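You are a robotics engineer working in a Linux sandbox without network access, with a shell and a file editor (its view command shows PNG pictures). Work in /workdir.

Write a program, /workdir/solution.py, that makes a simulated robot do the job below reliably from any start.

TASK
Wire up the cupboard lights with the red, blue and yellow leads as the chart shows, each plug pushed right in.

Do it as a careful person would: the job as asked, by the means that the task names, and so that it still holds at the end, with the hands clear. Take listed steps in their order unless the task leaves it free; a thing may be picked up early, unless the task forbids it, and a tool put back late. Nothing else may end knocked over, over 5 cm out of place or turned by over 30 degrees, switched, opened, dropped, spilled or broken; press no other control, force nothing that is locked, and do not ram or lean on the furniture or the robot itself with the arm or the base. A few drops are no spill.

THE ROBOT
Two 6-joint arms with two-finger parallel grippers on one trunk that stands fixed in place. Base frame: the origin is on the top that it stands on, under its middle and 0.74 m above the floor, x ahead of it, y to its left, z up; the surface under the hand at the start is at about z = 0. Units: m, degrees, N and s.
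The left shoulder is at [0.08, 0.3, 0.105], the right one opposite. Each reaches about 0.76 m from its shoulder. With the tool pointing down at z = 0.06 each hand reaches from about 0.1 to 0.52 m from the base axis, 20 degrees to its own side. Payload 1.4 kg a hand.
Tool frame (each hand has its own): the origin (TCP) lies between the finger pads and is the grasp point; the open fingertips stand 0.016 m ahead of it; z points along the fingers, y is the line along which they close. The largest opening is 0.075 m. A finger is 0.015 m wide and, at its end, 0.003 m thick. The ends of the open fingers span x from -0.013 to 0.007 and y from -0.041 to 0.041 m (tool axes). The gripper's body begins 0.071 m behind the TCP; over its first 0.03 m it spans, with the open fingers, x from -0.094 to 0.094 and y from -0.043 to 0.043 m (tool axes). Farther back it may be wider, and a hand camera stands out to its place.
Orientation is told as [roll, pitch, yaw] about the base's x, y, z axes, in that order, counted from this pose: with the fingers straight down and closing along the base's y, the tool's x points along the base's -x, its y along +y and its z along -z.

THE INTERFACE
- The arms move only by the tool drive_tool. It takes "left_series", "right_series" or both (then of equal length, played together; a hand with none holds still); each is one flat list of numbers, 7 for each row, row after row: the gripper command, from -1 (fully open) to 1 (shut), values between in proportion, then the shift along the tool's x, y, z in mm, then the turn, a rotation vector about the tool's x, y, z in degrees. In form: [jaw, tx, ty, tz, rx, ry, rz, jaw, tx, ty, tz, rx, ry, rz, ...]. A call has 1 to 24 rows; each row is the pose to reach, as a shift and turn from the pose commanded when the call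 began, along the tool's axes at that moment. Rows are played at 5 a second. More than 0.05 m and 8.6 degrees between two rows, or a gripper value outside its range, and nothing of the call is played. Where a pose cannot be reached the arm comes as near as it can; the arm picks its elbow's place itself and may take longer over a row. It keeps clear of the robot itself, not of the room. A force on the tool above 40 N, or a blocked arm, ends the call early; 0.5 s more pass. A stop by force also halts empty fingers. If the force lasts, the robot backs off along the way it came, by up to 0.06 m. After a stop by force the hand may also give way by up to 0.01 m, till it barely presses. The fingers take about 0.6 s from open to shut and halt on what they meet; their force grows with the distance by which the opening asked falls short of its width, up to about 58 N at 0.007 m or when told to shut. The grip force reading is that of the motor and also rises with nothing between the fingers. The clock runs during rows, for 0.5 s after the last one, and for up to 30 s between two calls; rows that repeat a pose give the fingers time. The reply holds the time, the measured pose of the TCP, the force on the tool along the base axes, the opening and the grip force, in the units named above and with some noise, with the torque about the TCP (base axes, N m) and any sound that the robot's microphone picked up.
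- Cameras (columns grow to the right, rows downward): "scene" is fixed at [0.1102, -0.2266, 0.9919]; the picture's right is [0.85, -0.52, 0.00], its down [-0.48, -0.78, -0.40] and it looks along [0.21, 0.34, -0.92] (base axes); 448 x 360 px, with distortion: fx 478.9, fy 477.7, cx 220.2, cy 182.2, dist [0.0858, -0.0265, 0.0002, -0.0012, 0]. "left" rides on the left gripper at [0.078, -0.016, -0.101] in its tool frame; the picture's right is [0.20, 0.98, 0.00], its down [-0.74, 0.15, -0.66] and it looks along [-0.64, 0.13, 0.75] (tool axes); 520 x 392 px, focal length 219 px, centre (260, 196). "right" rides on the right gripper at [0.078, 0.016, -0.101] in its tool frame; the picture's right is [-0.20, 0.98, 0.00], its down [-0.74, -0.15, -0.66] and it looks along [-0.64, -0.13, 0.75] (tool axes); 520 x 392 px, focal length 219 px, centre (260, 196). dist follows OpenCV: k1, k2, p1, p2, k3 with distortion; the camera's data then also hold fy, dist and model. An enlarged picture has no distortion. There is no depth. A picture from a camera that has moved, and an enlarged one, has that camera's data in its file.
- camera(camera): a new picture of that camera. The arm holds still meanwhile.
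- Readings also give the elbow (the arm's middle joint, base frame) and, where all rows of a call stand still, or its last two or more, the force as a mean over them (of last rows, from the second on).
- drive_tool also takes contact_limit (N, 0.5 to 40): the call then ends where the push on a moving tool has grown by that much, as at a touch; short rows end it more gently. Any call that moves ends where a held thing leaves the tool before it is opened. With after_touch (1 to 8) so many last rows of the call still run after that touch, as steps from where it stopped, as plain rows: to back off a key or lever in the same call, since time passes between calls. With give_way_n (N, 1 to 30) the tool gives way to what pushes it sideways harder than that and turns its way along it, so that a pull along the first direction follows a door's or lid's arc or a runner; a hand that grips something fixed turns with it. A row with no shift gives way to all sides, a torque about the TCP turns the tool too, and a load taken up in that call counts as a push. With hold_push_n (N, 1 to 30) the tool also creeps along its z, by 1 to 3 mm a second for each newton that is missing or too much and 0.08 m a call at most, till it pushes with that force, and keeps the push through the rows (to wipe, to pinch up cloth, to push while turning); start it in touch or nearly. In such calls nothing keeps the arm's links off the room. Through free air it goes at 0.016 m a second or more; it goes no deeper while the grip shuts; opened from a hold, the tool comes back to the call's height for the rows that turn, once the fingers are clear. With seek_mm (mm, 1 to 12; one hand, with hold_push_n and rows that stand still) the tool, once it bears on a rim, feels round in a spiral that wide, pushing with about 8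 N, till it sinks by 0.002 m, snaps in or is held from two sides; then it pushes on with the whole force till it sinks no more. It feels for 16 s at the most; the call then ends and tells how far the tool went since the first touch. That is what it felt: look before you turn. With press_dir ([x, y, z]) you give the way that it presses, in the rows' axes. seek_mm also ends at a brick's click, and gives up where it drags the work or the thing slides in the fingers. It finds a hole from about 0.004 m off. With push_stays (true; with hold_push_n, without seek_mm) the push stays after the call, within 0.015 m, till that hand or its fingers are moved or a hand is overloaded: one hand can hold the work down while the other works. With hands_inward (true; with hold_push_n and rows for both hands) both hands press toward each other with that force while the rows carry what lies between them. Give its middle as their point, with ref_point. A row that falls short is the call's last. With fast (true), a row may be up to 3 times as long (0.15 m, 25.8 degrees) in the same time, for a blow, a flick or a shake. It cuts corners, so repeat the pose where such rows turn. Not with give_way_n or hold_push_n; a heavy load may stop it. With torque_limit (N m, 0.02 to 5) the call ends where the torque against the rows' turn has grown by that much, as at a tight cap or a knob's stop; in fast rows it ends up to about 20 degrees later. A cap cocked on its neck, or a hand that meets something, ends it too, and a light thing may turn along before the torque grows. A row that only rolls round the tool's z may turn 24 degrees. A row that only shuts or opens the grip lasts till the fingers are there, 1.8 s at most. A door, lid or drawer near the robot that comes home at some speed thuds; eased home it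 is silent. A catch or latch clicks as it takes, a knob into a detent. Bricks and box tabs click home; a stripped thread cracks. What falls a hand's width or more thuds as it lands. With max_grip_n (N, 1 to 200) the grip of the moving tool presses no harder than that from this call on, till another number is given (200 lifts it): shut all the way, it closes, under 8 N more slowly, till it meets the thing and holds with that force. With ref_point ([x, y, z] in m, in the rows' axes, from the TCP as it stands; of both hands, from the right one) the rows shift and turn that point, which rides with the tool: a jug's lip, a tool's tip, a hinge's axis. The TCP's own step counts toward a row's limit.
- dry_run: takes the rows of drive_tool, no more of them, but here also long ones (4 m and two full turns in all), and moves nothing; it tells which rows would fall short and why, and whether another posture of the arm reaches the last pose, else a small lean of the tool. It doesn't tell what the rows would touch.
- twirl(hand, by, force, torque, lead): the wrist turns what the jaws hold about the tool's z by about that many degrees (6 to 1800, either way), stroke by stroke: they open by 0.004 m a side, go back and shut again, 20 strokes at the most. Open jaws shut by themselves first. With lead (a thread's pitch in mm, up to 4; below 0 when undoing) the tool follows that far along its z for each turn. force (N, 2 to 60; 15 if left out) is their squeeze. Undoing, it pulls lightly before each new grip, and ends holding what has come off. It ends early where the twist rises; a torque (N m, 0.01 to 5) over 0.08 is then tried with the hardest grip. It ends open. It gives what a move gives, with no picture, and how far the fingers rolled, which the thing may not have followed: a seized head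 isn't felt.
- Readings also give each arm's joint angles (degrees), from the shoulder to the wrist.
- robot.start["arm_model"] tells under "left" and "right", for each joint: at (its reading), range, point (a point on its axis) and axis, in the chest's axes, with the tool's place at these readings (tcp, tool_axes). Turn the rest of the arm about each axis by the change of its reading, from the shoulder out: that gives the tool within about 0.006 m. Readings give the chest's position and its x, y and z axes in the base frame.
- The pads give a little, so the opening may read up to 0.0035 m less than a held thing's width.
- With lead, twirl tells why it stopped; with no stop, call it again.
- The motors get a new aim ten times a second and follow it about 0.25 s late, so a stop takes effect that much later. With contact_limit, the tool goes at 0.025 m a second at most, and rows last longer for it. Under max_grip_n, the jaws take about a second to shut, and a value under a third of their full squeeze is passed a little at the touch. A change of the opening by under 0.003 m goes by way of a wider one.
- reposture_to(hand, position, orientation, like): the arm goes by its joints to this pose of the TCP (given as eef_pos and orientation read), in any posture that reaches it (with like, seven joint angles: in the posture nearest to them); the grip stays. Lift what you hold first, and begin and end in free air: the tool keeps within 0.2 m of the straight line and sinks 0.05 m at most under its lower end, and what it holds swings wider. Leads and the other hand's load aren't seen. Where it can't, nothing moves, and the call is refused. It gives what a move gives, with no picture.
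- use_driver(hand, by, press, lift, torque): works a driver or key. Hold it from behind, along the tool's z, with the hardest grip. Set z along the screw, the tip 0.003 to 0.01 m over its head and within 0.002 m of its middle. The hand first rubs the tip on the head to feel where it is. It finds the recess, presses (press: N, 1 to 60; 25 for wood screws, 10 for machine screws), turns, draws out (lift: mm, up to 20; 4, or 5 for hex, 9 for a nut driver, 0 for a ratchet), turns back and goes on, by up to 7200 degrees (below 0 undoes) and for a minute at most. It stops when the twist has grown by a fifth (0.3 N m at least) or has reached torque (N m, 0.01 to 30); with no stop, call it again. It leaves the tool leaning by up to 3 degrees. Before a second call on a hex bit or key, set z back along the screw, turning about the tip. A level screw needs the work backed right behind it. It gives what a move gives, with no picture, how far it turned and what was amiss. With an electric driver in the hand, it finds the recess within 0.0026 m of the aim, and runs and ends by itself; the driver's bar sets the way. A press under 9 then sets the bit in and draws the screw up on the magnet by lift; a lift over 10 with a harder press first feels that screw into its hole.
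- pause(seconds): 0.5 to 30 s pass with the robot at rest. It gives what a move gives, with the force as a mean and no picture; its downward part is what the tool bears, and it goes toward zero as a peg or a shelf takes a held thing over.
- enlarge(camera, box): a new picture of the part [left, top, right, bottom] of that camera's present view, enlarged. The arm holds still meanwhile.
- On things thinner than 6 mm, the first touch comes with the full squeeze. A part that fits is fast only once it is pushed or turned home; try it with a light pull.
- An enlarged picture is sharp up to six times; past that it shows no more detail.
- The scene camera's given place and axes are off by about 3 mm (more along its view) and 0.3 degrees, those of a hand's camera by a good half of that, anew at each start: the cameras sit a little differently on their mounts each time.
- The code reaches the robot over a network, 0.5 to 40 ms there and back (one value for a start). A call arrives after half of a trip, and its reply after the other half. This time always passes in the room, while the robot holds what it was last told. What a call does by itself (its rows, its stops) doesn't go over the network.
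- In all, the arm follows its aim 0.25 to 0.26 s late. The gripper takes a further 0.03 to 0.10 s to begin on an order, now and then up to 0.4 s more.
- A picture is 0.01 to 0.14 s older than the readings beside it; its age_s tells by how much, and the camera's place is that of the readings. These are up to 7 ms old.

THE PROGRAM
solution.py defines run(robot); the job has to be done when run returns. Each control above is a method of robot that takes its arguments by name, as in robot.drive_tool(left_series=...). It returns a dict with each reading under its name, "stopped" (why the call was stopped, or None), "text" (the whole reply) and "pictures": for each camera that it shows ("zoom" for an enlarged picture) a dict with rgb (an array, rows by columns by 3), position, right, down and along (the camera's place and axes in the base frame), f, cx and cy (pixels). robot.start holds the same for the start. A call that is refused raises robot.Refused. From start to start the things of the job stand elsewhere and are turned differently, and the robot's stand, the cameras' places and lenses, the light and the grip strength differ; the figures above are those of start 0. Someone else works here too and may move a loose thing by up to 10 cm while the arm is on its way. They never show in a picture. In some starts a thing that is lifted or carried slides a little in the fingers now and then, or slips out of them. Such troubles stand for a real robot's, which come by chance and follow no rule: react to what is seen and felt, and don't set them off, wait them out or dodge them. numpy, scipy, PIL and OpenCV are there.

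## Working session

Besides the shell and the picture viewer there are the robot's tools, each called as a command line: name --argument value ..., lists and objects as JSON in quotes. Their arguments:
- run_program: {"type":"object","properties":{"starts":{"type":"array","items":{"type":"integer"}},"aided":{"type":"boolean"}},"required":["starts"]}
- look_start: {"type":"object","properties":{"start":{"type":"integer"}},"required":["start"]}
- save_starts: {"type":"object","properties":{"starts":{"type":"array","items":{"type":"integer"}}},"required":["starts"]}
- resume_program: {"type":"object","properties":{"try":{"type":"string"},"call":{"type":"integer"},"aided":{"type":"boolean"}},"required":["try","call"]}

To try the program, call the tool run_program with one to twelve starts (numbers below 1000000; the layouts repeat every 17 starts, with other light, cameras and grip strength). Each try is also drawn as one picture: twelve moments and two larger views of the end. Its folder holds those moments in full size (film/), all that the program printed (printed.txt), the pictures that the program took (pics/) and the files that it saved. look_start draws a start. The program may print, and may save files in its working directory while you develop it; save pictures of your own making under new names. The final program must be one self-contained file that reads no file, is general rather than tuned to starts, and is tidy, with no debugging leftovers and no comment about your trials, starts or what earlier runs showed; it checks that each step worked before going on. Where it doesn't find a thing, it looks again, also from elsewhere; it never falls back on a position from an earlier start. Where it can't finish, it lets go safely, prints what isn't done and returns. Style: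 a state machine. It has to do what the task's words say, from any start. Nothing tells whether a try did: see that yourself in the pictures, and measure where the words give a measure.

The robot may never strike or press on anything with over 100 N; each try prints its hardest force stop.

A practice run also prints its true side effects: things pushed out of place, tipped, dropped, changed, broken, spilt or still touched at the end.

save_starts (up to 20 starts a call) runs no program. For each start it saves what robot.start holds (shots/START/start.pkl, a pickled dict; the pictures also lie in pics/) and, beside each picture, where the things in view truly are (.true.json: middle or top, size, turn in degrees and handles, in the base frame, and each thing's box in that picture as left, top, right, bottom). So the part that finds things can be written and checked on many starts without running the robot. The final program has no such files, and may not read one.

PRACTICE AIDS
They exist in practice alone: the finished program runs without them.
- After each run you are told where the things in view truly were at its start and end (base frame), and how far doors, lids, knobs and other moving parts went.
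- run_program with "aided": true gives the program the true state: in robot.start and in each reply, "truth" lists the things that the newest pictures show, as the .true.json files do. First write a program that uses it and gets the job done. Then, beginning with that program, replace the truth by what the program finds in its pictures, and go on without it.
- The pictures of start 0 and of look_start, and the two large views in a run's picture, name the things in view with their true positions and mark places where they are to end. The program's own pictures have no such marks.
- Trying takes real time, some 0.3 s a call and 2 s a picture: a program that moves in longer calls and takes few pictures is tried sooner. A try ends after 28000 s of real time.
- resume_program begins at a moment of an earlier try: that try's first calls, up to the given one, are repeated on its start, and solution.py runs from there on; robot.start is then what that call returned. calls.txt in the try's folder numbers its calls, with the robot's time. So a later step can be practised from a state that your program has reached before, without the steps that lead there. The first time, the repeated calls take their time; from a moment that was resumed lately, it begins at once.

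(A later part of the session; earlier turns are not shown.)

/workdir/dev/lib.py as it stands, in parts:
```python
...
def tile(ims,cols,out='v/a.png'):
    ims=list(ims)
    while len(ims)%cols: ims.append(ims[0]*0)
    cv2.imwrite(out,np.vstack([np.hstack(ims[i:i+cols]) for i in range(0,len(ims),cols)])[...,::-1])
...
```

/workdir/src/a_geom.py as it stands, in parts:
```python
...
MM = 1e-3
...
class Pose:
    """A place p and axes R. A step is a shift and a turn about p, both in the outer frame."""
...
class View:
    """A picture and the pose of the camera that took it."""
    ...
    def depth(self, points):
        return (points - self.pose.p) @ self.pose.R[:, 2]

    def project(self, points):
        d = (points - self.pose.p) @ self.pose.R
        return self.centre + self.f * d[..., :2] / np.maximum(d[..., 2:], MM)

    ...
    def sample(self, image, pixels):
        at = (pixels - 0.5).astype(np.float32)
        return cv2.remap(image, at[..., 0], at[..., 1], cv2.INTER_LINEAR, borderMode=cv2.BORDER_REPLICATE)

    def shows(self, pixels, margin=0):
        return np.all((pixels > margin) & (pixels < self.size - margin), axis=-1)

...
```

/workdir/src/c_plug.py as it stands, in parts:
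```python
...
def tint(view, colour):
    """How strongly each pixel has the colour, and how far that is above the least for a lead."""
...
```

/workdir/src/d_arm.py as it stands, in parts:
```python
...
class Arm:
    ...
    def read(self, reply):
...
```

run_program --starts '[26,27,28,29,30,31,32,33]' --aided true

```text
start 26: the program ran to its end; ended at 11 s after 16 calls; force stops 0; side effects: none; picture: runs/010_start26/film.png
truly, at the start (base frame, m): red link lead middle [0.239, -0.017, 0.004]; red plug middle [0.233, 0.108, 0.007], turned -42.0 degrees; red plug middle [0.35, -0.084, 0.007], turned -176.0 degrees; blue link lead middle [0.253, -0.083, 0.005]; blue plug middle [0.3, -0.024, 0.007], turned -165.0 degrees; blue plug middle [0.317, -0.126, 0.007], turned 93.0 degrees; yellow link lead middle [0.288, -0.003, 0.002]; yellow plug middle [0.348, 0.255, 0.007], turned -129.0 degrees; yellow plug middle [0.413, -0.234, 0.007], turned 150.0 degrees; steel face plate middle [0.472, -0.297, 0.04], turned -92.0 degrees; orange cross screwdriver middle [0.341, 0.395, 0.093], turned 0.0 degrees; grid frame middle [0.297, -0.297, 0.04], turned -88.0 degrees; brown fuse carrier middle [0.457, -0.421, 0.016], turned -90.0 degrees; red fuse carrier middle [0.513, -0.421, 0.016], turned -90.0 degrees; red fuse carrier middle [0.457, -0.465, 0.016], turned -90.0 degrees; brown fuse carrier middle [0.513, -0.465, 0.016], turned -90.0 degrees
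truly, at the end (base frame, m): red link lead middle [0.239, -0.017, 0.004]; red plug middle [0.35, -0.084, 0.007], turned -176.0 degrees; blue link lead middle [0.253, -0.083, 0.005]; blue plug middle [0.3, -0.024, 0.007], turned -165.0 degrees; blue plug middle [0.317, -0.126, 0.007], turned 93.0 degrees; yellow link lead middle [0.288, -0.003, 0.002]; yellow plug middle [0.348, 0.255, 0.007], turned -129.0 degrees; yellow plug middle [0.413, -0.234, 0.007], turned 150.0 degrees; orange cross screwdriver middle [0.341, 0.395, 0.093], turned 0.0 degrees; hinge screw middle [0.28, 0.395, 0.018], turned 0.0 degrees; hinge screw middle [0.24, 0.395, 0.018], turned 0.0 degrees; grid frame middle [0.297, -0.297, 0.04], turned -88.0 degrees; steel face plate middle [0.472, -0.297, 0.04], turned -92.0 degrees; brown fuse carrier middle [0.457, -0.421, 0.016], turned -90.0 degrees; red fuse carrier middle [0.457, -0.465, 0.016], turned -90.0 degrees; white fuse module middle [0.302, -0.528, 0.018], turned -85.0 degrees
left 9 [-368.37  -55.11    0.21] -1.3238591953629502
right 5 [-369.21  -56.38    0.18] -1.4510401015339258
3 look 13 [-131.95  151.05  169.54] [-0.15 -5.38  0.12] F [2.41 0.34 2.5 ] lag [ 0.   -0.11  0.32  0.58  0.6   0.31] gap 75.0 
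4 zoom 9 [-131.99  150.77  169.62] [-0.11 -5.37  0.16] F [2.41 0.34 2.5 ] lag [ 0.   -0.11  0.32  0.58  0.6   0.31] gap 75.0 
5 zoom 8 [-132.1   150.65  169.6 ] [-0.09 -5.4   0.17] F [2.41 0.34 2.5 ] lag [ 0.   -0.11  0.32  0.58  0.6   0.31] gap 75.0 
6 look 11 [-131.95 -152.26  168.76] [-0.51 -4.78  0.13] F [-3.09 -3.42 -4.  ] lag [ 0.52  0.42 -0.65  0.62  0.43  1.02] gap 75.0 
7 zoom 14 [-132.58 -152.53  167.88] [-0.43 -5.09  0.16] F [-3.09 -3.42 -4.  ] lag [ 0.52  0.42 -0.65  0.62  0.43  1.02] gap 75.0 
8 zoom 11 [-132.65 -152.53  167.79] [-0.43 -5.12  0.16] F [-3.09 -3.42 -4.  ] lag [ 0.52  0.42 -0.65  0.62  0.43  1.02] gap 75.0 
11 look 8 [-109.16  209.15  148.1 ] [ 0.05 -4.5   9.89] F [-0.74 -1.18  2.4 ] lag [-0.1   0.23  0.64 -0.53 -0.38 -0.45] gap 75.0 
12 zoom 7 [-109.15  209.25  148.14] [ 0.04 -4.49  9.86] F [-0.74 -1.18  2.4 ] lag [-0.1   0.23  0.64 -0.53 -0.38 -0.45] gap 75.0 
13 zoom 6 [-109.23  209.14  148.13] [ 0.06 -4.51  9.88] F [-0.74 -1.18  2.4 ] lag [-0.1   0.23  0.64 -0.53 -0.38 -0.45] gap 75.0 
14 look 12 [-108.06 -210.99  150.  ] [ -0.05  -5.37 -10.02] F [3.29 3.11 2.4 ] lag [-0.06 -0.96  0.55 -0.4  -0.63 -0.47] gap 75.0 
15 zoom 9 [-108.2  -210.75  150.04] [ -0.09  -5.4  -10.05] F [3.29 3.11 2.4 ] lag [-0.06 -0.96  0.55 -0.4  -0.63 -0.47] gap 75.0 
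16 zoom 7 [-108.1  -210.8   150.05] [ -0.08  -5.37 -10.04] F [3.29 3.11 2.4 ] lag [-0.06 -0.96  0.55 -0.4  -0.63 -0.47] gap 75.0 
[-368.28  -60.35   -0.86] -1.6461163688793339

start 27: the program ran to its end; ended at 12 s after 16 calls; force stops 0; side effects: none; picture: runs/010_start27/film.png
truly, at the start (base frame, m): red link lead middle [0.156, 0.136, 0.003]; red plug middle [0.236, 0.233, 0.007], turned -9.0 degrees; red plug middle [0.193, 0.013, 0.007], turned 133.0 degrees; blue link lead middle [0.226, -0.013, 0.003]; blue plug middle [0.283, 0.036, 0.007], turned -14.0 degrees; blue plug middle [0.282, -0.067, 0.007], turned 65.0 degrees; yellow link lead middle [0.219, 0.042, 0.004]; yellow plug middle [0.274, 0.289, 0.007], turned -9.0 degrees; yellow plug middle [0.293, -0.204, 0.007], turned 16.0 degrees; steel face plate middle [0.422, -0.297, 0.04], turned -92.0 degrees; orange cross screwdriver middle [0.291, 0.395, 0.093], turned 0.0 degrees; brown fuse carrier middle [0.407, -0.421, 0.016], turned -90.0 degrees; grid frame middle [0.247, -0.297, 0.04], turned -88.0 degrees; red fuse carrier middle [0.463, -0.421, 0.016], turned -90.0 degrees; red fuse carrier middle [0.407, -0.465, 0.016], turned -90.0 degrees; wiring chart middle [0.567, 0.167, 0.133], turned -87.0 degrees
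truly, at the end (base frame, m): red link lead middle [0.156, 0.136, 0.003]; red plug middle [0.236, 0.233, 0.007], turned -9.0 degrees; red plug middle [0.193, 0.013, 0.007], turned 133.0 degrees; blue link lead middle [0.226, -0.013, 0.003]; blue plug middle [0.283, 0.036, 0.007], turned -14.0 degrees; blue plug middle [0.282, -0.067, 0.007], turned 65.0 degrees; yellow link lead middle [0.219, 0.042, 0.004]; yellow plug middle [0.274, 0.289, 0.007], turned -9.0 degrees; yellow plug middle [0.293, -0.204, 0.007], turned 16.0 degrees; hinge screw middle [0.23, 0.395, 0.018], turned 0.0 degrees; hinge screw middle [0.19, 0.395, 0.018], turned 0.0 degrees; grid frame middle [0.247, -0.297, 0.04], turned -88.0 degrees; steel face plate middle [0.422, -0.297, 0.04], turned -92.0 degrees; brown fuse carrier middle [0.407, -0.421, 0.016], turned -90.0 degrees; wiring chart middle [0.567, 0.167, 0.133], turned -87.0 degrees; red fuse carrier middle [0.463, -0.421, 0.016], turned -90.0 degrees
left 7 [-351.89  -43.03   -0.03] -3.619230018835193
right 0 [-351.89  -43.03   -0.03] -3.619230018835193
3 look 14 [-128.3   138.41  173.5 ] [-0.42 -5.59  0.54] F [3.01 0.11 2.8 ] lag [ 0.1  -0.15  0.55  0.22  0.59  0.04] gap 74.9 
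4 zoom 9 [-128.52  138.31  173.24] [-0.41 -5.68  0.54] F [3.01 0.11 2.8 ] lag [ 0.1  -0.15  0.55  0.22  0.59  0.04] gap 74.9 
5 zoom 6 [-128.4   138.31  173.29] [-0.42 -5.65  0.54] F [3.01 0.11 2.8 ] lag [ 0.1  -0.15  0.55  0.22  0.59  0.04] gap 74.9 
6 look 11 [-101.5  -147.3   167.26] [ 0.96 -7.79  1.5 ] F [-2.73 -3.53 -3.9 ] lag [-0.15  0.61 -0.69  0.28  0.43  0.35] gap 74.9 
7 zoom 12 [-101.7  -147.09  167.5 ] [ 0.94 -7.77  1.45] F [-2.73 -3.53 -3.9 ] lag [-0.15  0.61 -0.69  0.28  0.43  0.35] gap 74.9 
8 zoom 8 [-101.66 -147.05  167.62] [ 0.93 -7.73  1.45] F [-2.73 -3.53 -3.9 ] lag [-0.15  0.61 -0.69  0.28  0.43  0.35] gap 74.9 
11 look 8 [-111.41  208.87  149.33] [ 0.34 -4.55  9.6 ] F [ 0.69 -1.41  1.5 ] lag [-0.72  0.53  0.69 -0.73 -0.64 -0.79] gap 74.9 
12 zoom 6 [-111.54  209.02  149.13] [ 0.28 -4.61  9.58] F [ 0.69 -1.41  1.5 ] lag [-0.72  0.53  0.69 -0.73 -0.64 -0.79] gap 74.9 
13 zoom 6 [-111.71  208.89  149.04] [ 0.3  -4.68  9.61] F [ 0.69 -1.41  1.5 ] lag [-0.72  0.53  0.69 -0.73 -0.64 -0.79] gap 74.9 
14 look 10 [-109.71 -209.23  149.82] [ 0.18 -5.24 -9.9 ] F [1.63 2.58 1.7 ] lag [-0.32 -0.84  0.42 -0.33 -0.49  0.31] gap 74.9 
15 zoom 7 [-109.73 -209.1   149.74] [ 0.17 -5.26 -9.94] F [1.63 2.58 1.7 ] lag [-0.32 -0.84  0.42 -0.33 -0.49  0.31] gap 74.9 
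16 zoom 6 [-109.75 -209.1   149.73] [ 0.17 -5.26 -9.94] F [1.63 2.58 1.7 ] lag [-0.32 -0.84  0.42 -0.33 -0.49  0.31] gap 74.9 
[-339.14  -65.79    0.06] -0.4807784308415061

start 28: the program ran to its end; ended at 11 s after 16 calls; force stops 0; side effects: none; picture: runs/010_start28/film.png
truly, at the start (base frame, m): red link lead middle [0.225, 0.156, 0.003]; red plug middle [0.281, 0.269, 0.007], turned 62.0 degrees; red plug middle [0.289, 0.044, 0.007], turned -16.0 degrees; blue link lead middle [0.248, -0.088, 0.003]; blue plug middle [0.306, -0.04, 0.007], turned -24.0 degrees; blue plug middle [0.302, -0.143, 0.007], turned -7.0 degrees; yellow link lead middle [0.273, 0.048, 0.007]; yellow plug middle [0.35, 0.288, 0.007], turned 129.0 degrees; yellow plug middle [0.369, -0.205, 0.007], turned -34.0 degrees; steel face plate middle [0.472, -0.297, 0.04], turned -92.0 degrees; orange cross screwdriver middle [0.341, 0.395, 0.093], turned 0.0 degrees; grid frame middle [0.297, -0.297, 0.04], turned -88.0 degrees; brown fuse carrier middle [0.457, -0.421, 0.016], turned -90.0 degrees; red fuse carrier middle [0.457, -0.465, 0.016], turned -90.0 degrees; brown fuse carrier middle [0.513, -0.465, 0.016], turned -90.0 degrees; wiring chart middle [0.616, 0.096, 0.133], turned -101.0 degrees
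truly, at the end (base frame, m): red link lead middle [0.225, 0.156, 0.003]; red plug middle [0.281, 0.269, 0.007], turned 62.0 degrees; red plug middle [0.289, 0.044, 0.007], turned -16.0 degrees; blue link lead middle [0.248, -0.088, 0.003]; blue plug middle [0.306, -0.04, 0.007], turned -24.0 degrees; blue plug middle [0.302, -0.143, 0.007], turned -7.0 degrees; yellow link lead middle [0.273, 0.048, 0.007]; yellow plug middle [0.35, 0.288, 0.007], turned 129.0 degrees; yellow plug middle [0.369, -0.205, 0.007], turned -34.0 degrees; orange cross screwdriver middle [0.341, 0.395, 0.093], turned 0.0 degrees; hinge screw middle [0.28, 0.395, 0.018], turned 0.0 degrees; hinge screw middle [0.24, 0.395, 0.018], turned 0.0 degrees; grid frame middle [0.297, -0.297, 0.04], turned -88.0 degrees; steel face plate middle [0.472, -0.297, 0.04], turned -92.0 degrees; wiring chart middle [0.616, 0.096, 0.133], turned -101.0 degrees; blue switch module middle [0.225, -0.528, 0.02], turned -94.0 degrees
left 11 [-385.91  -52.42   -0.12] -0.7826547163814818
right 6 [-382.56  -59.78   -0.23] -0.15161557906894488
3 look 12 [-130.35  150.26  170.55] [ 0.08 -4.96  0.18] F [ 3.1  -0.21  2.7 ] lag [ 0.33 -0.61  0.68  0.46  0.78  0.63] gap 75.0 
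4 zoom 9 [-130.44  150.08  170.52] [ 0.09 -4.97  0.2 ] F [ 3.1  -0.21  2.7 ] lag [ 0.33 -0.61  0.68  0.46  0.78  0.63] gap 75.0 
5 zoom 8 [-130.62  150.02  170.36] [ 0.1  -5.04  0.21] F [ 3.1  -0.21  2.7 ] lag [ 0.33 -0.61  0.68  0.46  0.78  0.63] gap 75.0 
6 look 13 [-131.87 -147.99  169.48] [-0.25 -5.36  0.07] F [-3.01 -3.19 -3.3 ] lag [ 0.04  0.94 -1.01  0.66  0.5   0.36] gap 75.0 
7 zoom 14 [-132.45 -147.7   169.26] [-0.29 -5.52  0.02] F [-3.01 -3.19 -3.3 ] lag [ 0.04  0.94 -1.01  0.66  0.5   0.36] gap 75.0 
8 zoom 10 [-132.53 -147.68  169.22] [-0.29 -5.54  0.01] F [-3.01 -3.19 -3.3 ] lag [ 0.04  0.94 -1.01  0.66  0.5   0.36] gap 75.0 
11 look 8 [-109.82  209.6   148.19] [ 0.23 -4.73  9.75] F [-0.91 -1.59  1.2 ] lag [-0.39  0.46  0.42 -0.42 -0.71 -0.48] gap 75.0 
12 zoom 7 [-109.97  209.93  148.03] [ 0.13 -4.79  9.68] F [-0.91 -1.59  1.2 ] lag [-0.39  0.46  0.42 -0.42 -0.71 -0.48] gap 75.0 
13 zoom 6 [-110.04  209.84  148.01] [ 0.15 -4.82  9.69] F [-0.91 -1.59  1.2 ] lag [-0.39  0.46  0.42 -0.42 -0.71 -0.48] gap 75.0 
14 look 12 [-109.   -211.8   150.75] [ -0.03  -5.07 -10.33] F [3.61 2.58 2.51] lag [ 0.   -0.96  0.72 -0.71 -0.47 -0.64] gap 75.0 
15 zoom 9 [-109.08 -211.66  150.68] [ -0.05  -5.1  -10.37] F [3.61 2.58 2.51] lag [ 0.   -0.96  0.72 -0.71 -0.47 -0.64] gap 75.0 
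16 zoom 7 [-109.11 -211.61  150.72] [ -0.06  -5.09 -10.39] F [3.61 2.58 2.51] lag [ 0.   -0.96  0.72 -0.71 -0.47 -0.64] gap 75.0 
[-383.19  -62.     -0.83] -0.35450779054452275

start 29: the program ran to its end; ended at 12 s after 16 calls; force stops 0; side effects: none; picture: runs/010_start29/film.png
truly, at the start (base frame, m): red link lead middle [0.247, 0.137, 0.003]; red plug middle [0.278, 0.259, 0.007], turned -125.0 degrees; red plug middle [0.333, 0.041, 0.007], turned 161.0 degrees; blue link lead middle [0.213, -0.075, 0.003]; blue plug middle [0.257, -0.014, 0.007], turned -134.0 degrees; blue plug middle [0.279, -0.115, 0.007], turned 153.0 degrees; yellow link lead middle [0.195, 0.092, 0.002]; yellow plug middle [0.3, 0.335, 0.007], turned -150.0 degrees; yellow plug middle [0.276, -0.158, 0.007], turned 149.0 degrees; steel face plate middle [0.472, -0.297, 0.04], turned -92.0 degrees; orange cross screwdriver middle [0.341, 0.395, 0.093], turned 0.0 degrees; grid frame middle [0.297, -0.297, 0.04], turned -88.0 degrees; brown fuse carrier middle [0.457, -0.421, 0.016], turned -90.0 degrees; hinge screw middle [0.28, 0.395, 0.018], turned 0.0 degrees; red fuse carrier middle [0.457, -0.465, 0.016], turned -90.0 degrees; hinge screw middle [0.24, 0.395, 0.018], turned 0.0 degrees
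truly, at the end (base frame, m): red link lead middle [0.247, 0.137, 0.003]; red plug middle [0.278, 0.259, 0.007], turned -125.0 degrees; red plug middle [0.333, 0.041, 0.007], turned 161.0 degrees; blue link lead middle [0.213, -0.075, 0.003]; blue plug middle [0.257, -0.014, 0.007], turned -134.0 degrees; blue plug middle [0.279, -0.115, 0.007], turned 153.0 degrees; yellow link lead middle [0.195, 0.092, 0.002]; yellow plug middle [0.3, 0.335, 0.007], turned -150.0 degrees; yellow plug middle [0.276, -0.158, 0.007], turned 149.0 degrees; orange cross screwdriver middle [0.341, 0.395, 0.093], turned 0.0 degrees; hinge screw middle [0.28, 0.395, 0.018], turned 0.0 degrees; hinge screw middle [0.24, 0.395, 0.018], turned 0.0 degrees; grid frame middle [0.297, -0.297, 0.04], turned -88.0 degrees; steel face plate middle [0.472, -0.297, 0.04], turned -92.0 degrees; wiring chart middle [0.605, 0.034, 0.133], turned -94.0 degrees; blue switch module middle [0.225, -0.528, 0.02], turned -94.0 degrees
left 9 [-349.42  -84.37    0.31] 2.1298602967960045
right 0 [-349.42  -84.37    0.31] 2.1298602967960045
3 look 12 [-136.27  160.51  169.92] [-0.34 -4.96 -0.06] F [2.59 0.29 2.3 ] lag [ 0.25 -0.54  0.47  0.7   0.56  0.67] gap 75.0 
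4 zoom 8 [-136.43  160.19  169.97] [-0.3  -4.99 -0.02] F [2.59 0.29 2.3 ] lag [ 0.25 -0.54  0.47  0.7   0.56  0.67] gap 75.0 
5 zoom 8 [-136.53  160.07  169.96] [-0.28 -5.01 -0.  ] F [2.59 0.29 2.3 ] lag [ 0.25 -0.54  0.47  0.7   0.56  0.67] gap 75.0 
6 look 13 [-162.81 -134.73  173.26] [ 1.04 -3.47 -2.98] F [-2.83 -4.61 -4.1 ] lag [ 0.13  0.89 -1.14  0.6   0.63  0.48] gap 75.0 
7 zoom 15 [-162.69 -135.19  172.81] [ 1.14 -3.53 -2.92] F [-2.83 -4.61 -4.1 ] lag [ 0.13  0.89 -1.14  0.6   0.63  0.48] gap 75.0 
8 zoom 12 [-162.64 -135.28  172.74] [ 1.16 -3.54 -2.9 ] F [-2.83 -4.61 -4.1 ] lag [ 0.13  0.89 -1.14  0.6   0.63  0.48] gap 75.0 
11 look 8 [-110.23  208.6   149.56] [ 0.   -4.82  9.91] F [ 0.35 -1.91  2.4 ] lag [-0.45  0.66  0.64 -0.72 -0.52 -0.76] gap 75.0 
12 zoom 7 [-110.25  208.68  149.54] [-0.02 -4.83  9.9 ] F [ 0.35 -1.91  2.4 ] lag [-0.45  0.66  0.64 -0.72 -0.52 -0.76] gap 75.0 
13 zoom 6 [-110.34  208.56  149.54] [ 0.   -4.85  9.92] F [ 0.35 -1.91  2.4 ] lag [-0.45  0.66  0.64 -0.72 -0.52 -0.76] gap 75.0 
14 look 11 [-108.21 -209.92  151.53] [ 0.27 -5.17 -9.85] F [2.9  3.93 2.71] lag [-0.21 -1.08  0.92 -0.69  0.47 -0.42] gap 75.0 
15 zoom 8 [-108.24 -210.    151.58] [ 0.29 -5.15 -9.83] F [2.9  3.93 2.71] lag [-0.21 -1.08  0.92 -0.69  0.47 -0.42] gap 75.0 
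16 zoom 7 [-108.03 -210.2   151.63] [ 0.33 -5.07 -9.79] F [2.9  3.93 2.71] lag [-0.21 -1.08  0.92 -0.69  0.47 -0.42] gap 75.0 
[-368.47  -59.88   -0.31] -1.4766779209611658

start 30: the program ran to its end; ended at 11 s after 16 calls; force stops 0; side effects: none; picture: runs/010_start30/film.png
truly, at the start (base frame, m): red link lead middle [0.197, 0.128, 0.003]; red plug middle [0.264, 0.235, 0.007], turned -163.0 degrees; red plug middle [0.25, 0.012, 0.007], turned 95.0 degrees; blue link lead middle [0.275, 0.0, 0.007]; blue plug middle [0.333, 0.053, 0.007], turned 59.0 degrees; blue plug middle [0.323, -0.049, 0.007], turned 142.0 degrees; yellow link lead middle [0.242, 0.097, 0.002]; yellow plug middle [0.346, 0.341, 0.007], turned -140.0 degrees; yellow plug middle [0.324, -0.152, 0.007], turned 139.0 degrees; steel face plate middle [0.472, -0.297, 0.04], turned -92.0 degrees; orange cross screwdriver middle [0.341, 0.395, 0.093], turned 0.0 degrees; grid frame middle [0.297, -0.297, 0.04], turned -88.0 degrees; brown fuse carrier middle [0.457, -0.421, 0.016], turned -90.0 degrees; red fuse carrier middle [0.457, -0.465, 0.016], turned -90.0 degrees; brown fuse carrier middle [0.513, -0.465, 0.016], turned -90.0 degrees; wiring chart middle [0.606, 0.151, 0.133], turned -89.0 degrees
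truly, at the end (base frame, m): red link lead middle [0.197, 0.128, 0.003]; red plug middle [0.264, 0.235, 0.007], turned -163.0 degrees; red plug middle [0.25, 0.012, 0.007], turned 95.0 degrees; blue link lead middle [0.275, 0.0, 0.007]; blue plug middle [0.333, 0.053, 0.007], turned 59.0 degrees; blue plug middle [0.323, -0.049, 0.007], turned 142.0 degrees; yellow link lead middle [0.242, 0.097, 0.002]; yellow plug middle [0.346, 0.341, 0.007], turned -140.0 degrees; yellow plug middle [0.324, -0.152, 0.007], turned 139.0 degrees; orange cross screwdriver middle [0.341, 0.395, 0.093], turned 0.0 degrees; hinge screw middle [0.28, 0.395, 0.018], turned 0.0 degrees; hinge screw middle [0.24, 0.395, 0.018], turned 0.0 degrees; grid frame middle [0.297, -0.297, 0.04], turned -88.0 degrees; steel face plate middle [0.472, -0.297, 0.04], turned -92.0 degrees; wiring chart middle [0.606, 0.151, 0.133], turned -89.0 degrees; blue switch module middle [0.225, -0.528, 0.02], turned -94.0 degrees
left 11 [-393.47  -35.2    -0.01] -3.6479473605378385
right 0 [-393.47  -35.2    -0.01] -3.6479473605378385
3 look 14 [-124.68  140.99  170.08] [ 0.83 -5.37  0.11] F [ 3.17 -0.6   2.3 ] lag [ 0.34 -0.34  0.29  0.89  0.44  0.77] gap 75.1 
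4 zoom 11 [-124.77  141.12  169.77] [ 0.81 -5.44  0.08] F [ 3.17 -0.6   2.3 ] lag [ 0.34 -0.34  0.29  0.89  0.44  0.77] gap 75.1 
5 zoom 8 [-124.79  141.09  169.75] [ 0.81 -5.45  0.08] F [ 3.17 -0.6   2.3 ] lag [ 0.34 -0.34  0.29  0.89  0.44  0.77] gap 75.1 
6 look 10 [-100.64 -169.91  172.47] [-5.01 -6.28  7.99] F [-3.26 -4.   -4.3 ] lag [ 0.11  0.77 -0.93  0.42  0.47  0.59] gap 75.1 
7 zoom 9 [-100.52 -169.66  173.04] [-5.04 -6.12  7.96] F [-3.26 -4.   -4.3 ] lag [ 0.11  0.77 -0.93  0.42  0.47  0.59] gap 75.1 
8 zoom 10 [-100.36 -169.5   173.43] [-5.06 -5.99  7.92] F [-3.26 -4.   -4.3 ] lag [ 0.11  0.77 -0.93  0.42  0.47  0.59] gap 75.1 
11 look 8 [-110.97  209.77  149.34] [-0.28 -4.83  9.84] F [ 0.52 -1.29  2.  ] lag [-0.12  0.84  0.29 -0.48 -0.36 -0.39] gap 75.1 
12 zoom 7 [-111.04  210.06  149.18] [-0.37 -4.86  9.77] F [ 0.52 -1.29  2.  ] lag [-0.12  0.84  0.29 -0.48 -0.36 -0.39] gap 75.1 
13 zoom 6 [-111.18  209.92  149.11] [-0.35 -4.91  9.8 ] F [ 0.52 -1.29  2.  ] lag [-0.12  0.84  0.29 -0.48 -0.36 -0.39] gap 75.1 
14 look 10 [-110.32 -209.51  150.32] [-0.28 -5.31 -9.41] F [3.05 2.96 2.5 ] lag [-0.57 -0.98  0.84 -0.52 -0.95  0.39] gap 75.1 
15 zoom 7 [-110.37 -209.35  150.32] [-0.31 -5.33 -9.44] F [3.05 2.96 2.5 ] lag [-0.57 -0.98  0.84 -0.52 -0.95  0.39] gap 75.1 
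16 zoom 6 [-110.55 -209.29  150.22] [-0.31 -5.4  -9.46] F [3.05 2.96 2.5 ] lag [-0.57 -0.98  0.84 -0.52 -0.95  0.39] gap 75.1 
[-370.42  -66.51    0.3 ] 1.0418156397745981

start 31: the program ran to its end; ended at 11 s after 16 calls; force stops 0; side effects: none; picture: runs/010_start31/film.png
truly, at the start (base frame, m): red link lead middle [0.221, 0.145, 0.003]; red plug middle [0.278, 0.257, 0.007], turned -139.0 degrees; red plug middle [0.283, 0.032, 0.007], turned 147.0 degrees; blue link lead middle [0.265, -0.057, 0.003]; blue plug middle [0.335, -0.032, 0.007], turned -165.0 degrees; blue plug middle [0.297, -0.127, 0.007], turned 116.0 degrees; yellow link lead middle [0.182, 0.018, 0.002]; yellow plug middle [0.212, 0.281, 0.007], turned -133.0 degrees; yellow plug middle [0.332, -0.197, 0.007], turned 166.0 degrees; steel face plate middle [0.472, -0.297, 0.04], turned -92.0 degrees; orange cross screwdriver middle [0.341, 0.395, 0.093], turned 0.0 degrees; grid frame middle [0.297, -0.297, 0.04], turned -88.0 degrees; brown fuse carrier middle [0.457, -0.421, 0.016], turned -90.0 degrees; red fuse carrier middle [0.457, -0.465, 0.016], turned -90.0 degrees; brown fuse carrier middle [0.513, -0.465, 0.016], turned -90.0 degrees; wiring chart middle [0.633, 0.073, 0.133], turned -97.0 degrees
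truly, at the end (base frame, m): red link lead middle [0.221, 0.145, 0.003]; red plug middle [0.278, 0.257, 0.007], turned -139.0 degrees; red plug middle [0.283, 0.032, 0.007], turned 147.0 degrees; blue link lead middle [0.265, -0.057, 0.003]; blue plug middle [0.335, -0.032, 0.007], turned -165.0 degrees; blue plug middle [0.297, -0.127, 0.007], turned 116.0 degrees; yellow link lead middle [0.182, 0.018, 0.002]; yellow plug middle [0.212, 0.281, 0.007], turned -133.0 degrees; yellow plug middle [0.332, -0.197, 0.007], turned 166.0 degrees; orange cross screwdriver middle [0.341, 0.395, 0.093], turned 0.0 degrees; hinge screw middle [0.28, 0.395, 0.018], turned 0.0 degrees; hinge screw middle [0.24, 0.395, 0.018], turned 0.0 degrees; grid frame middle [0.297, -0.297, 0.04], turned -88.0 degrees; steel face plate middle [0.472, -0.297, 0.04], turned -92.0 degrees; red fuse carrier middle [0.457, -0.465, 0.016], turned -90.0 degrees; blue switch module middle [0.225, -0.528, 0.02], turned -94.0 degrees
left 11 [-386.02  -55.54    0.03] -2.7432848360432898
right 5 [-375.4   -66.49   -0.01] -0.5946647425288704
3 look 13 [-128.22  148.48  172.94] [ 0.08 -5.59 -0.02] F [2.71 0.57 3.1 ] lag [ 0.32 -0.92  1.22  0.32  0.54  0.8 ] gap 75.0 
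4 zoom 8 [-128.41  148.27  172.87] [ 0.11 -5.64  0.  ] F [2.71 0.57 3.1 ] lag [ 0.32 -0.92  1.22  0.32  0.54  0.8 ] gap 75.0 
5 zoom 8 [-128.37  148.02  173.12] [ 0.15 -5.58  0.04] F [2.71 0.57 3.1 ] lag [ 0.32 -0.92  1.22  0.32  0.54  0.8 ] gap 75.0 
6 look 14 [-129.63 -149.04  167.8 ] [-1.04 -5.22  0.21] F [-3.64 -3.66 -2.5 ] lag [ 0.    0.73 -0.92  0.54  0.47  0.45] gap 75.0 
7 zoom 13 [-129.73 -148.78  168.04] [-1.08 -5.18  0.17] F [-3.64 -3.66 -2.5 ] lag [ 0.    0.73 -0.92  0.54  0.47  0.45] gap 75.0 
8 zoom 10 [-129.73 -148.76  168.08] [-1.08 -5.17  0.16] F [-3.64 -3.66 -2.5 ] lag [ 0.    0.73 -0.92  0.54  0.47  0.45] gap 75.0 
11 look 8 [-109.38  210.92  149.58] [-0.09 -4.44  9.91] F [-0.31 -1.    1.8 ] lag [ 0.1   0.18  0.97 -0.68 -0.37 -0.32] gap 75.0 
12 zoom 9 [-109.46  210.61  149.5 ] [-0.06 -4.48 10.01] F [-0.31 -1.    1.8 ] lag [ 0.1   0.18  0.97 -0.68 -0.37 -0.32] gap 75.0 
13 zoom 7 [-109.56  210.51  149.49] [-0.05 -4.51 10.03] F [-0.31 -1.    1.8 ] lag [ 0.1   0.18  0.97 -0.68 -0.37 -0.32] gap 75.0 
14 look 10 [-111.03 -208.37  150.55] [  0.02  -4.83 -10.01] F [3.82 2.26 2.61] lag [-0.42 -1.12  0.89 -0.83 -0.43 -0.85] gap 75.0 
15 zoom 7 [-111.16 -208.08  150.55] [ -0.03  -4.85 -10.07] F [3.82 2.26 2.61] lag [-0.42 -1.12  0.89 -0.83 -0.43 -0.85] gap 75.0 
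16 zoom 6 [-111.22 -208.    150.53] [ -0.04  -4.87 -10.09] F [3.82 2.26 2.61] lag [-0.42 -1.12  0.89 -0.83 -0.43 -0.85] gap 75.0 
[-376.6   -67.82   -0.2 ] -0.5607459811128443

start 32: the program ran to its end; ended at 12 s after 16 calls; force stops 0; side effects: none; picture: runs/010_start32/film.png
truly, at the start (base frame, m): red link lead middle [0.237, 0.145, 0.003]; red plug middle [0.338, 0.221, 0.007], turned -165.0 degrees; red plug middle [0.243, 0.017, 0.007], turned 121.0 degrees; blue link lead middle [0.236, -0.086, 0.003]; blue plug middle [0.299, -0.044, 0.007], turned -154.0 degrees; blue plug middle [0.285, -0.145, 0.007], turned 134.0 degrees; yellow link lead middle [0.203, 0.021, 0.002]; yellow plug middle [0.263, 0.279, 0.007], turned -140.0 degrees; yellow plug middle [0.328, -0.21, 0.007], turned 159.0 degrees; steel face plate middle [0.472, -0.297, 0.04], turned -92.0 degrees; orange cross screwdriver middle [0.341, 0.395, 0.093], turned 0.0 degrees; grid frame middle [0.297, -0.297, 0.04], turned -88.0 degrees; brown fuse carrier middle [0.457, -0.421, 0.016], turned -90.0 degrees; red fuse carrier middle [0.457, -0.465, 0.016], turned -90.0 degrees; brown fuse carrier middle [0.513, -0.465, 0.016], turned -90.0 degrees; white fuse module middle [0.302, -0.528, 0.018], turned -85.0 degrees
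truly, at the end (base frame, m): red link lead middle [0.237, 0.145, 0.003]; red plug middle [0.338, 0.221, 0.007], turned -165.0 degrees; red plug middle [0.243, 0.017, 0.007], turned 121.0 degrees; blue link lead middle [0.236, -0.086, 0.003]; blue plug middle [0.299, -0.044, 0.007], turned -154.0 degrees; blue plug middle [0.285, -0.145, 0.007], turned 134.0 degrees; yellow link lead middle [0.203, 0.021, 0.002]; yellow plug middle [0.263, 0.279, 0.007], turned -140.0 degrees; yellow plug middle [0.328, -0.21, 0.007], turned 159.0 degrees; hinge screw middle [0.28, 0.395, 0.018], turned 0.0 degrees; hinge screw middle [0.24, 0.395, 0.018], turned 0.0 degrees; grid frame middle [0.297, -0.297, 0.04], turned -88.0 degrees; steel face plate middle [0.472, -0.297, 0.04], turned -92.0 degrees; brown fuse carrier middle [0.457, -0.421, 0.016], turned -90.0 degrees; red fuse carrier middle [0.513, -0.421, 0.016], turned -90.0 degrees; red fuse carrier middle [0.457, -0.465, 0.016], turned -90.0 degrees
left 9 [-372.47  -54.52    0.19] -0.8614440374522307
right 0 [-372.47  -54.52    0.19] -0.8614440374522307
3 look 14 [-131.41  147.78  170.42] [-0.08 -4.65  0.01] F [ 3.68 -1.36  2.5 ] lag [ 0.35 -0.39  0.28  0.47  0.85  0.69] gap 75.0 
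4 zoom 9 [-131.41  147.73  170.42] [-0.08 -4.64  0.01] F [ 3.68 -1.36  2.5 ] lag [ 0.35 -0.39  0.28  0.47  0.85  0.69] gap 75.0 
5 zoom 8 [-131.6   147.74  170.18] [-0.08 -4.73  0.01] F [ 3.68 -1.36  2.5 ] lag [ 0.35 -0.39  0.28  0.47  0.85  0.69] gap 75.0 
6 look 11 [-130.7  -167.84  167.4 ] [-2.91 -3.89  1.66] F [-1.84 -2.57 -2.8 ] lag [ 0.43  0.89 -1.16  0.66  0.81  0.8 ] gap 75.0 
7 zoom 10 [-130.71 -167.67  167.72] [-2.94 -3.83  1.63] F [-1.84 -2.57 -2.8 ] lag [ 0.43  0.89 -1.16  0.66  0.81  0.8 ] gap 75.0 
8 zoom 10 [-130.61 -167.7   167.8 ] [-2.93 -3.79  1.63] F [-1.84 -2.57 -2.8 ] lag [ 0.43  0.89 -1.16  0.66  0.81  0.8 ] gap 75.0 
11 look 8 [-110.17  210.32  148.61] [ 0.2  -5.05  9.99] F [ 0.09 -2.2   2.8 ] lag [-0.2   0.85  0.18 -0.27 -0.64 -0.62] gap 75.0 
12 zoom 8 [-110.23  210.41  148.49] [ 0.16 -5.09  9.98] F [ 0.09 -2.2   2.8 ] lag [-0.2   0.85  0.18 -0.27 -0.64 -0.62] gap 75.0 
13 zoom 6 [-110.33  210.29  148.5 ] [ 0.18 -5.12 10.  ] F [ 0.09 -2.2   2.8 ] lag [-0.2   0.85  0.18 -0.27 -0.64 -0.62] gap 75.0 
14 look 10 [-109.06 -208.75  150.61] [-0.19 -4.95 -9.7 ] F [3.51 2.79 2.2 ] lag [-0.29 -1.31  1.19 -0.92 -0.68  0.49] gap 75.0 
15 zoom 7 [-109.03 -208.75  150.72] [-0.2  -4.92 -9.7 ] F [3.51 2.79 2.2 ] lag [-0.29 -1.31  1.19 -0.92 -0.68  0.49] gap 75.0 
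16 zoom 6 [-108.86 -208.8   150.92] [-0.21 -4.83 -9.68] F [3.51 2.79 2.2 ] lag [-0.29 -1.31  1.19 -0.92 -0.68  0.49] gap 75.0 
[-368.2   -64.11    0.07] 0.02534469631528872

start 33: the program ran to its end; ended at 11 s after 16 calls; force stops 0; side effects: none; picture: runs/010_start33/film.png
truly, at the start (base frame, m): red link lead middle [0.2, 0.012, 0.003]; red plug middle [0.23, 0.134, 0.007], turned -104.0 degrees; red plug middle [0.288, -0.082, 0.007], turned 168.0 degrees; blue link lead middle [0.261, -0.106, 0.003]; blue plug middle [0.297, -0.04, 0.007], turned 5.0 degrees; blue plug middle [0.331, -0.137, 0.007], turned 153.0 degrees; yellow link lead middle [0.174, 0.079, 0.002]; yellow plug middle [0.329, 0.294, 0.007], turned -153.0 degrees; yellow plug middle [0.2, -0.182, 0.007], turned 127.0 degrees; steel face plate middle [0.472, -0.297, 0.04], turned -92.0 degrees; orange cross screwdriver middle [0.341, 0.395, 0.093], turned 0.0 degrees; grid frame middle [0.297, -0.297, 0.04], turned -88.0 degrees; brown fuse carrier middle [0.457, -0.421, 0.016], turned -90.0 degrees; red fuse carrier middle [0.457, -0.465, 0.016], turned -90.0 degrees; wiring chart middle [0.614, 0.129, 0.133], turned -96.0 degrees; white fuse module middle [0.302, -0.528, 0.018], turned -85.0 degrees
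truly, at the end (base frame, m): red link lead middle [0.2, 0.012, 0.003]; red plug middle [0.23, 0.134, 0.007], turned -104.0 degrees; red plug middle [0.288, -0.082, 0.007], turned 168.0 degrees; blue link lead middle [0.261, -0.106, 0.003]; blue plug middle [0.297, -0.04, 0.007], turned 5.0 degrees; blue plug middle [0.331, -0.137, 0.007], turned 153.0 degrees; yellow link lead middle [0.174, 0.079, 0.002]; yellow plug middle [0.329, 0.294, 0.007], turned -153.0 degrees; yellow plug middle [0.2, -0.182, 0.007], turned 127.0 degrees; orange cross screwdriver middle [0.341, 0.395, 0.093], turned 0.0 degrees; hinge screw middle [0.28, 0.395, 0.018], turned 0.0 degrees; hinge screw middle [0.24, 0.395, 0.018], turned 0.0 degrees; grid frame middle [0.297, -0.297, 0.04], turned -88.0 degrees; steel face plate middle [0.472, -0.297, 0.04], turned -92.0 degrees; wiring chart middle [0.614, 0.129, 0.133], turned -96.0 degrees; red fuse carrier middle [0.457, -0.465, 0.016], turned -90.0 degrees
left 11 [-384.99  -49.33   -0.1 ] -0.3996400286855301
right 0 [-384.99  -49.33   -0.1 ] -0.3996400286855301
3 look 12 [-127.56  149.07  171.62] [-0.02 -4.78  0.31] F [ 3.09 -0.82  2.9 ] lag [ 1.12 -0.51  0.96  0.28  0.94  1.25] gap 75.1 
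4 zoom 8 [-127.69  148.8   171.57] [ 0.01 -4.81  0.34] F [ 3.09 -0.82  2.9 ] lag [ 1.12 -0.51  0.96  0.28  0.94  1.25] gap 75.1 
5 zoom 8 [-127.81  148.63  171.6 ] [ 0.04 -4.83  0.37] F [ 3.09 -0.82  2.9 ] lag [ 1.12 -0.51  0.96  0.28  0.94  1.25] gap 75.1 
6 look 12 [-115.26 -168.07  164.79] [-3.7  -3.86 -3.68] F [-1.52 -2.49 -2.5 ] lag [ 0.09  0.16 -0.56  0.19  0.55  0.59] gap 75.1 
7 zoom 6 [-115.12 -167.87  165.19] [-3.74 -3.74 -3.71] F [-1.52 -2.49 -2.5 ] lag [ 0.09  0.16 -0.56  0.19  0.55  0.59] gap 75.1 
8 zoom 9 [-115.23 -167.78  165.18] [-3.76 -3.77 -3.72] F [-1.52 -2.49 -2.5 ] lag [ 0.09  0.16 -0.56  0.19  0.55  0.59] gap 75.1 
11 look 8 [-109.39  210.54  149.56] [ 0.27 -4.93 10.03] F [-0.18 -0.9   2.3 ] lag [-0.21  0.51  0.66 -0.7  -0.72 -0.64] gap 75.1 
12 zoom 8 [-109.54  210.81  149.38] [ 0.19 -4.99  9.97] F [-0.18 -0.9   2.3 ] lag [-0.21  0.51  0.66 -0.7  -0.72 -0.64] gap 75.1 
13 zoom 6 [-109.62  210.77  149.31] [ 0.19 -5.03  9.98] F [-0.18 -0.9   2.3 ] lag [-0.21  0.51  0.66 -0.7  -0.72 -0.64] gap 75.1 
14 look 11 [-109.29 -209.85  152.13] [  0.01  -5.21 -10.  ] F [1.45 2.14 2.3 ] lag [-0.14 -0.93  1.2  -0.93 -0.66 -0.57] gap 75.1 
15 zoom 9 [-109.45 -209.69  152.12] [ -0.01  -5.25 -10.03] F [1.45 2.14 2.3 ] lag [-0.14 -0.93  1.2  -0.93 -0.66 -0.57] gap 75.1 
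16 zoom 7 [-109.48 -209.63  152.19] [ -0.03  -5.24 -10.04] F [1.45 2.14 2.3 ] lag [-0.14 -0.93  1.2  -0.93 -0.66 -0.57] gap 75.1 
[-374.37  -64.57   -0.2 ] 1.3742432279444001
```

```bash
cd /workdir && cat > dev/mkS.py <<'E'
exec(open('/workdir/dev/lib.py').read())
S={}
for d in sorted(glob.glob('runs/009_*')+glob.glob('runs/010_*')):
    s=int(d.split('start')[1]); log=pickle.load(open(d+'/log.pkl','rb')); notes=pickle.load(open(d+'/notes.pkl','rb'))
    base=Pose(*notes[-1]['base']); vs=[]; tr={}
    for n in notes[:-1]:
        name,k,o=log[n['call']]; pic=list(o['pictures'].values())[0]
        vs.append((k['camera'],name,{a:pic[a] for a in('rgb','f','cx','cy')},n['pose']))
        for t in o.get('truth',[]):
            if t['name'].endswith('plug'): tr[tuple(t['centre'])]=(t['name'].split()[0],base@np.array(t['centre']),t['yaw'])
    S[s]=dict(views=vs,truth=list(tr.values()),base=(base.p,base.R))
pickle.dump(S,open('/tmp/S.pkl','wb'))
print([v[2]['rgb'].shape for v in S[17]['views']][:3])
E
python3 dev/mkS.py; python3 - <<'E'
exec(open('/workdir/dev/lib.py').read())
S=pickle.load(open('/tmp/S.pkl','rb'))
def ortho(views):
    xs=np.arange(90,-260,-2.)*MM; ys=np.arange(400,-400,-2.)*MM
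    P=np.stack(np.broadcast_arrays(xs[:,None],ys[None],.003),-1); out=np.zeros(P.shape,np.float32)
    for side,v in views:
        px=v.project(P); m=v.shows(px)&(P[...,1]*side>=0); out[m]=v.sample(v.rgb,px)[m]
    return out.astype(np.uint8)
ims=[]
for s,d in sorted(S.items()):
    V=[View(p,Pose(*ps)) for _,_,p,ps in d['views']]
    im=ortho([(1,V[0]),(-1,V[3])]); cv2.putText(im,str(s%17),(4,170),0,.55,(0,255,0),1)
    for y in(-290,290): cv2.line(im,(200-y//2,0),(200-y//2,175),(0,255,0),1)
    ims.append(im)
tile(ims,4)
E
```

```text
[(392, 520, 3), (392, 520, 3), (392, 520, 3)]
```

View /workdir/v/a.png

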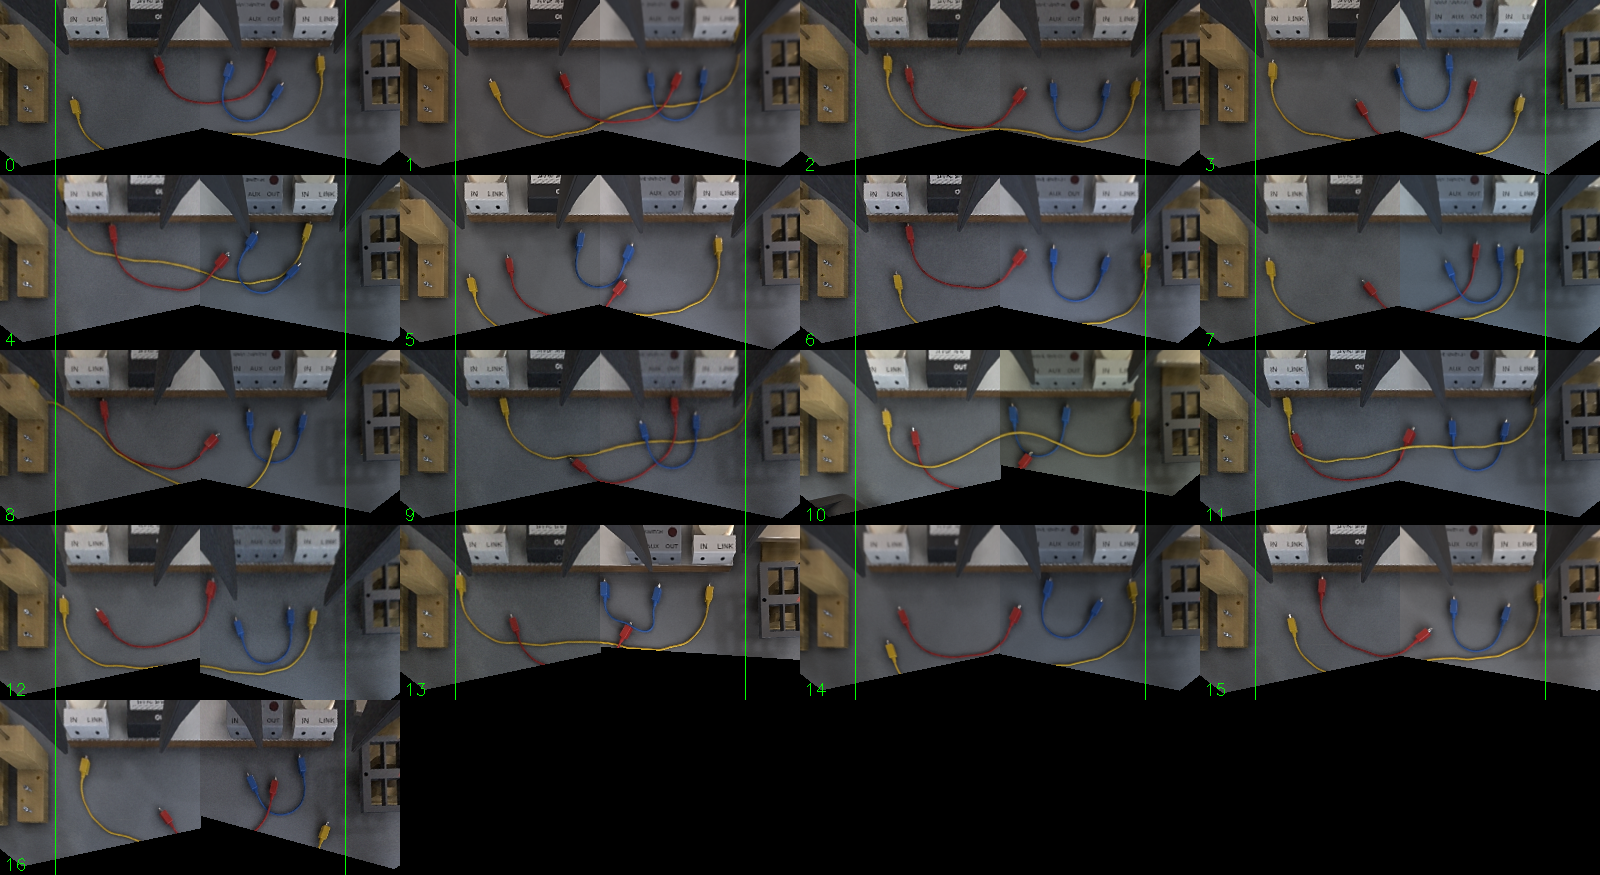

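```bash
cd /workdir && python3 - <<'E'
import cv2,numpy as np,glob
a=cv2.imread('runs/009_start25/film.png'); print(a.shape)
fs=sorted(glob.glob('runs/008_start14/film/*'))
ims=[cv2.imread(fs[i]) for i in (0,6)]+[cv2.imread(sorted(glob.glob('runs/009_start25/film/*'))[i]) for i in (0,-1)]
print([i.shape for i in ims])
ims=[cv2.resize(i,(720,int(720*i.shape[0]/i.shape[1]))) for i in ims]
cv2.imwrite('v/a.png',np.vstack([np.hstack(ims[:2]),np.hstack(ims[2:])]))
E
```

```text
(1000, 1280, 3)
[(400, 640, 3), (400, 640, 3), (400, 640, 3), (400, 640, 3)]
```

View /workdir/v/a.png

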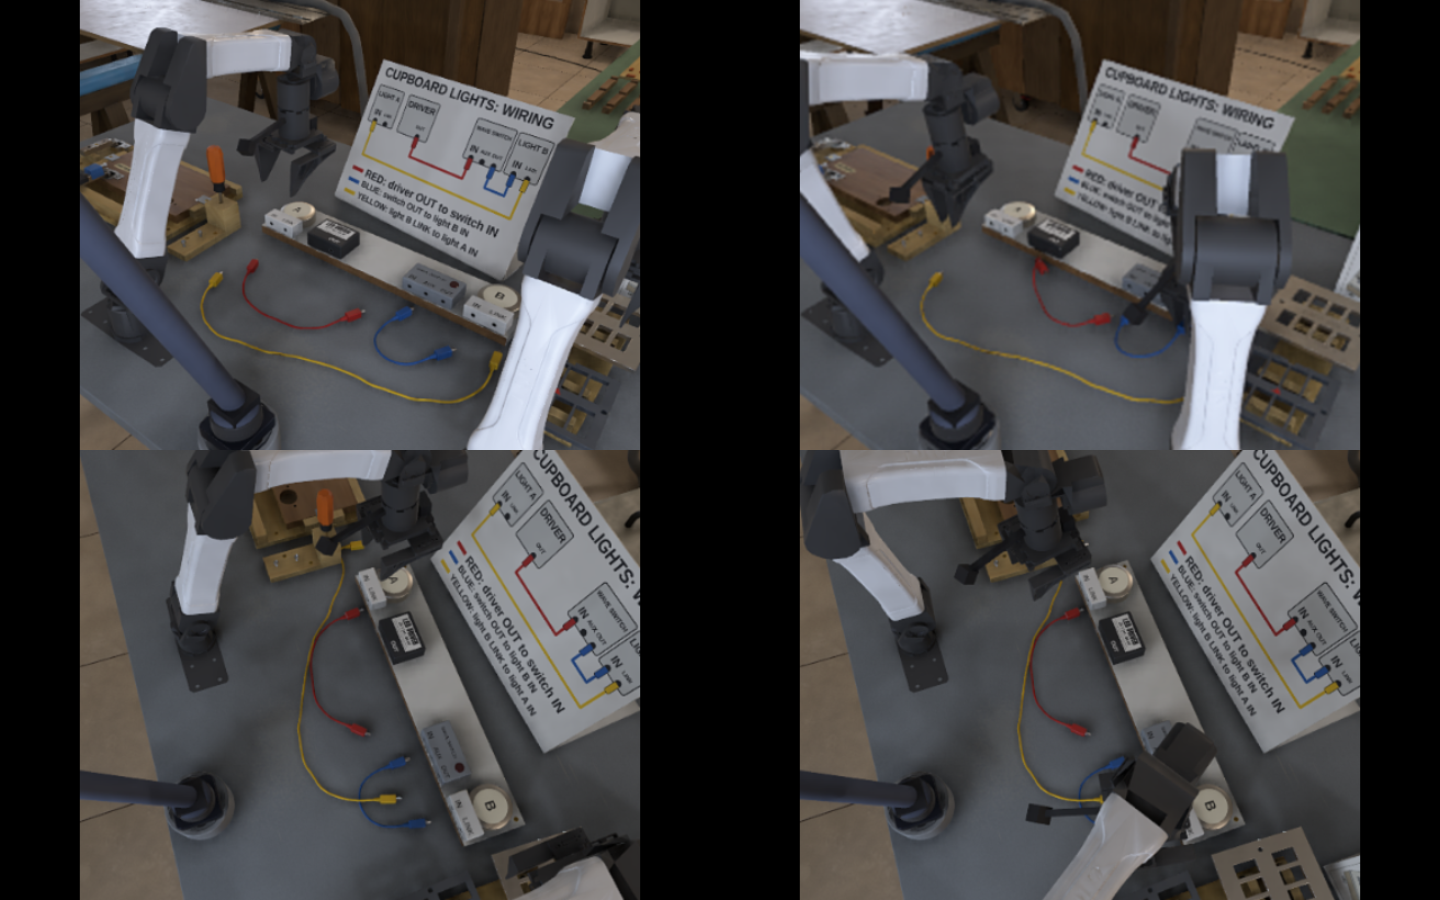

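```bash
cd /workdir && python3 - <<'E'
exec(open('/workdir/dev/lib.py').read())
S=pickle.load(open('/tmp/S.pkl','rb'))
def ortho(views):
    xs=np.arange(70,-240,-2.)*MM; ys=np.arange(400,-400,-2.)*MM
    P=np.stack(np.broadcast_arrays(xs[:,None],ys[None],.003),-1); out=np.zeros(P.shape,np.float32); best=np.zeros(P.shape[:2])
    for v in views:
        px=v.project(P); res=v.f/v.depth(P)*v.shows(px); m=res>best; best[m]=res[m]
        im=np.repeat(v.gray[...,None],3,2)*.4
        for c,col in (('red',(255,0,0)),('blue',(40,90,255)),('yellow',(255,255,0))):
            r=tint(v,c)[1]; im[r>.7]=np.array(col)*.45; im[r>1]=col
        out[m]=v.sample(im,px)[m]
    return out.astype(np.uint8)
ims=[]
for s,d in sorted(S.items()):
    V=[View(p,Pose(*ps)) for _,_,p,ps in d['views']]
    im=ortho(V[:6]); cv2.putText(im,str(s%17),(4,150),0,.55,(0,255,0),1)
    ims.append(im)
tile(ims,4)
E
```

```text
(no output)
```

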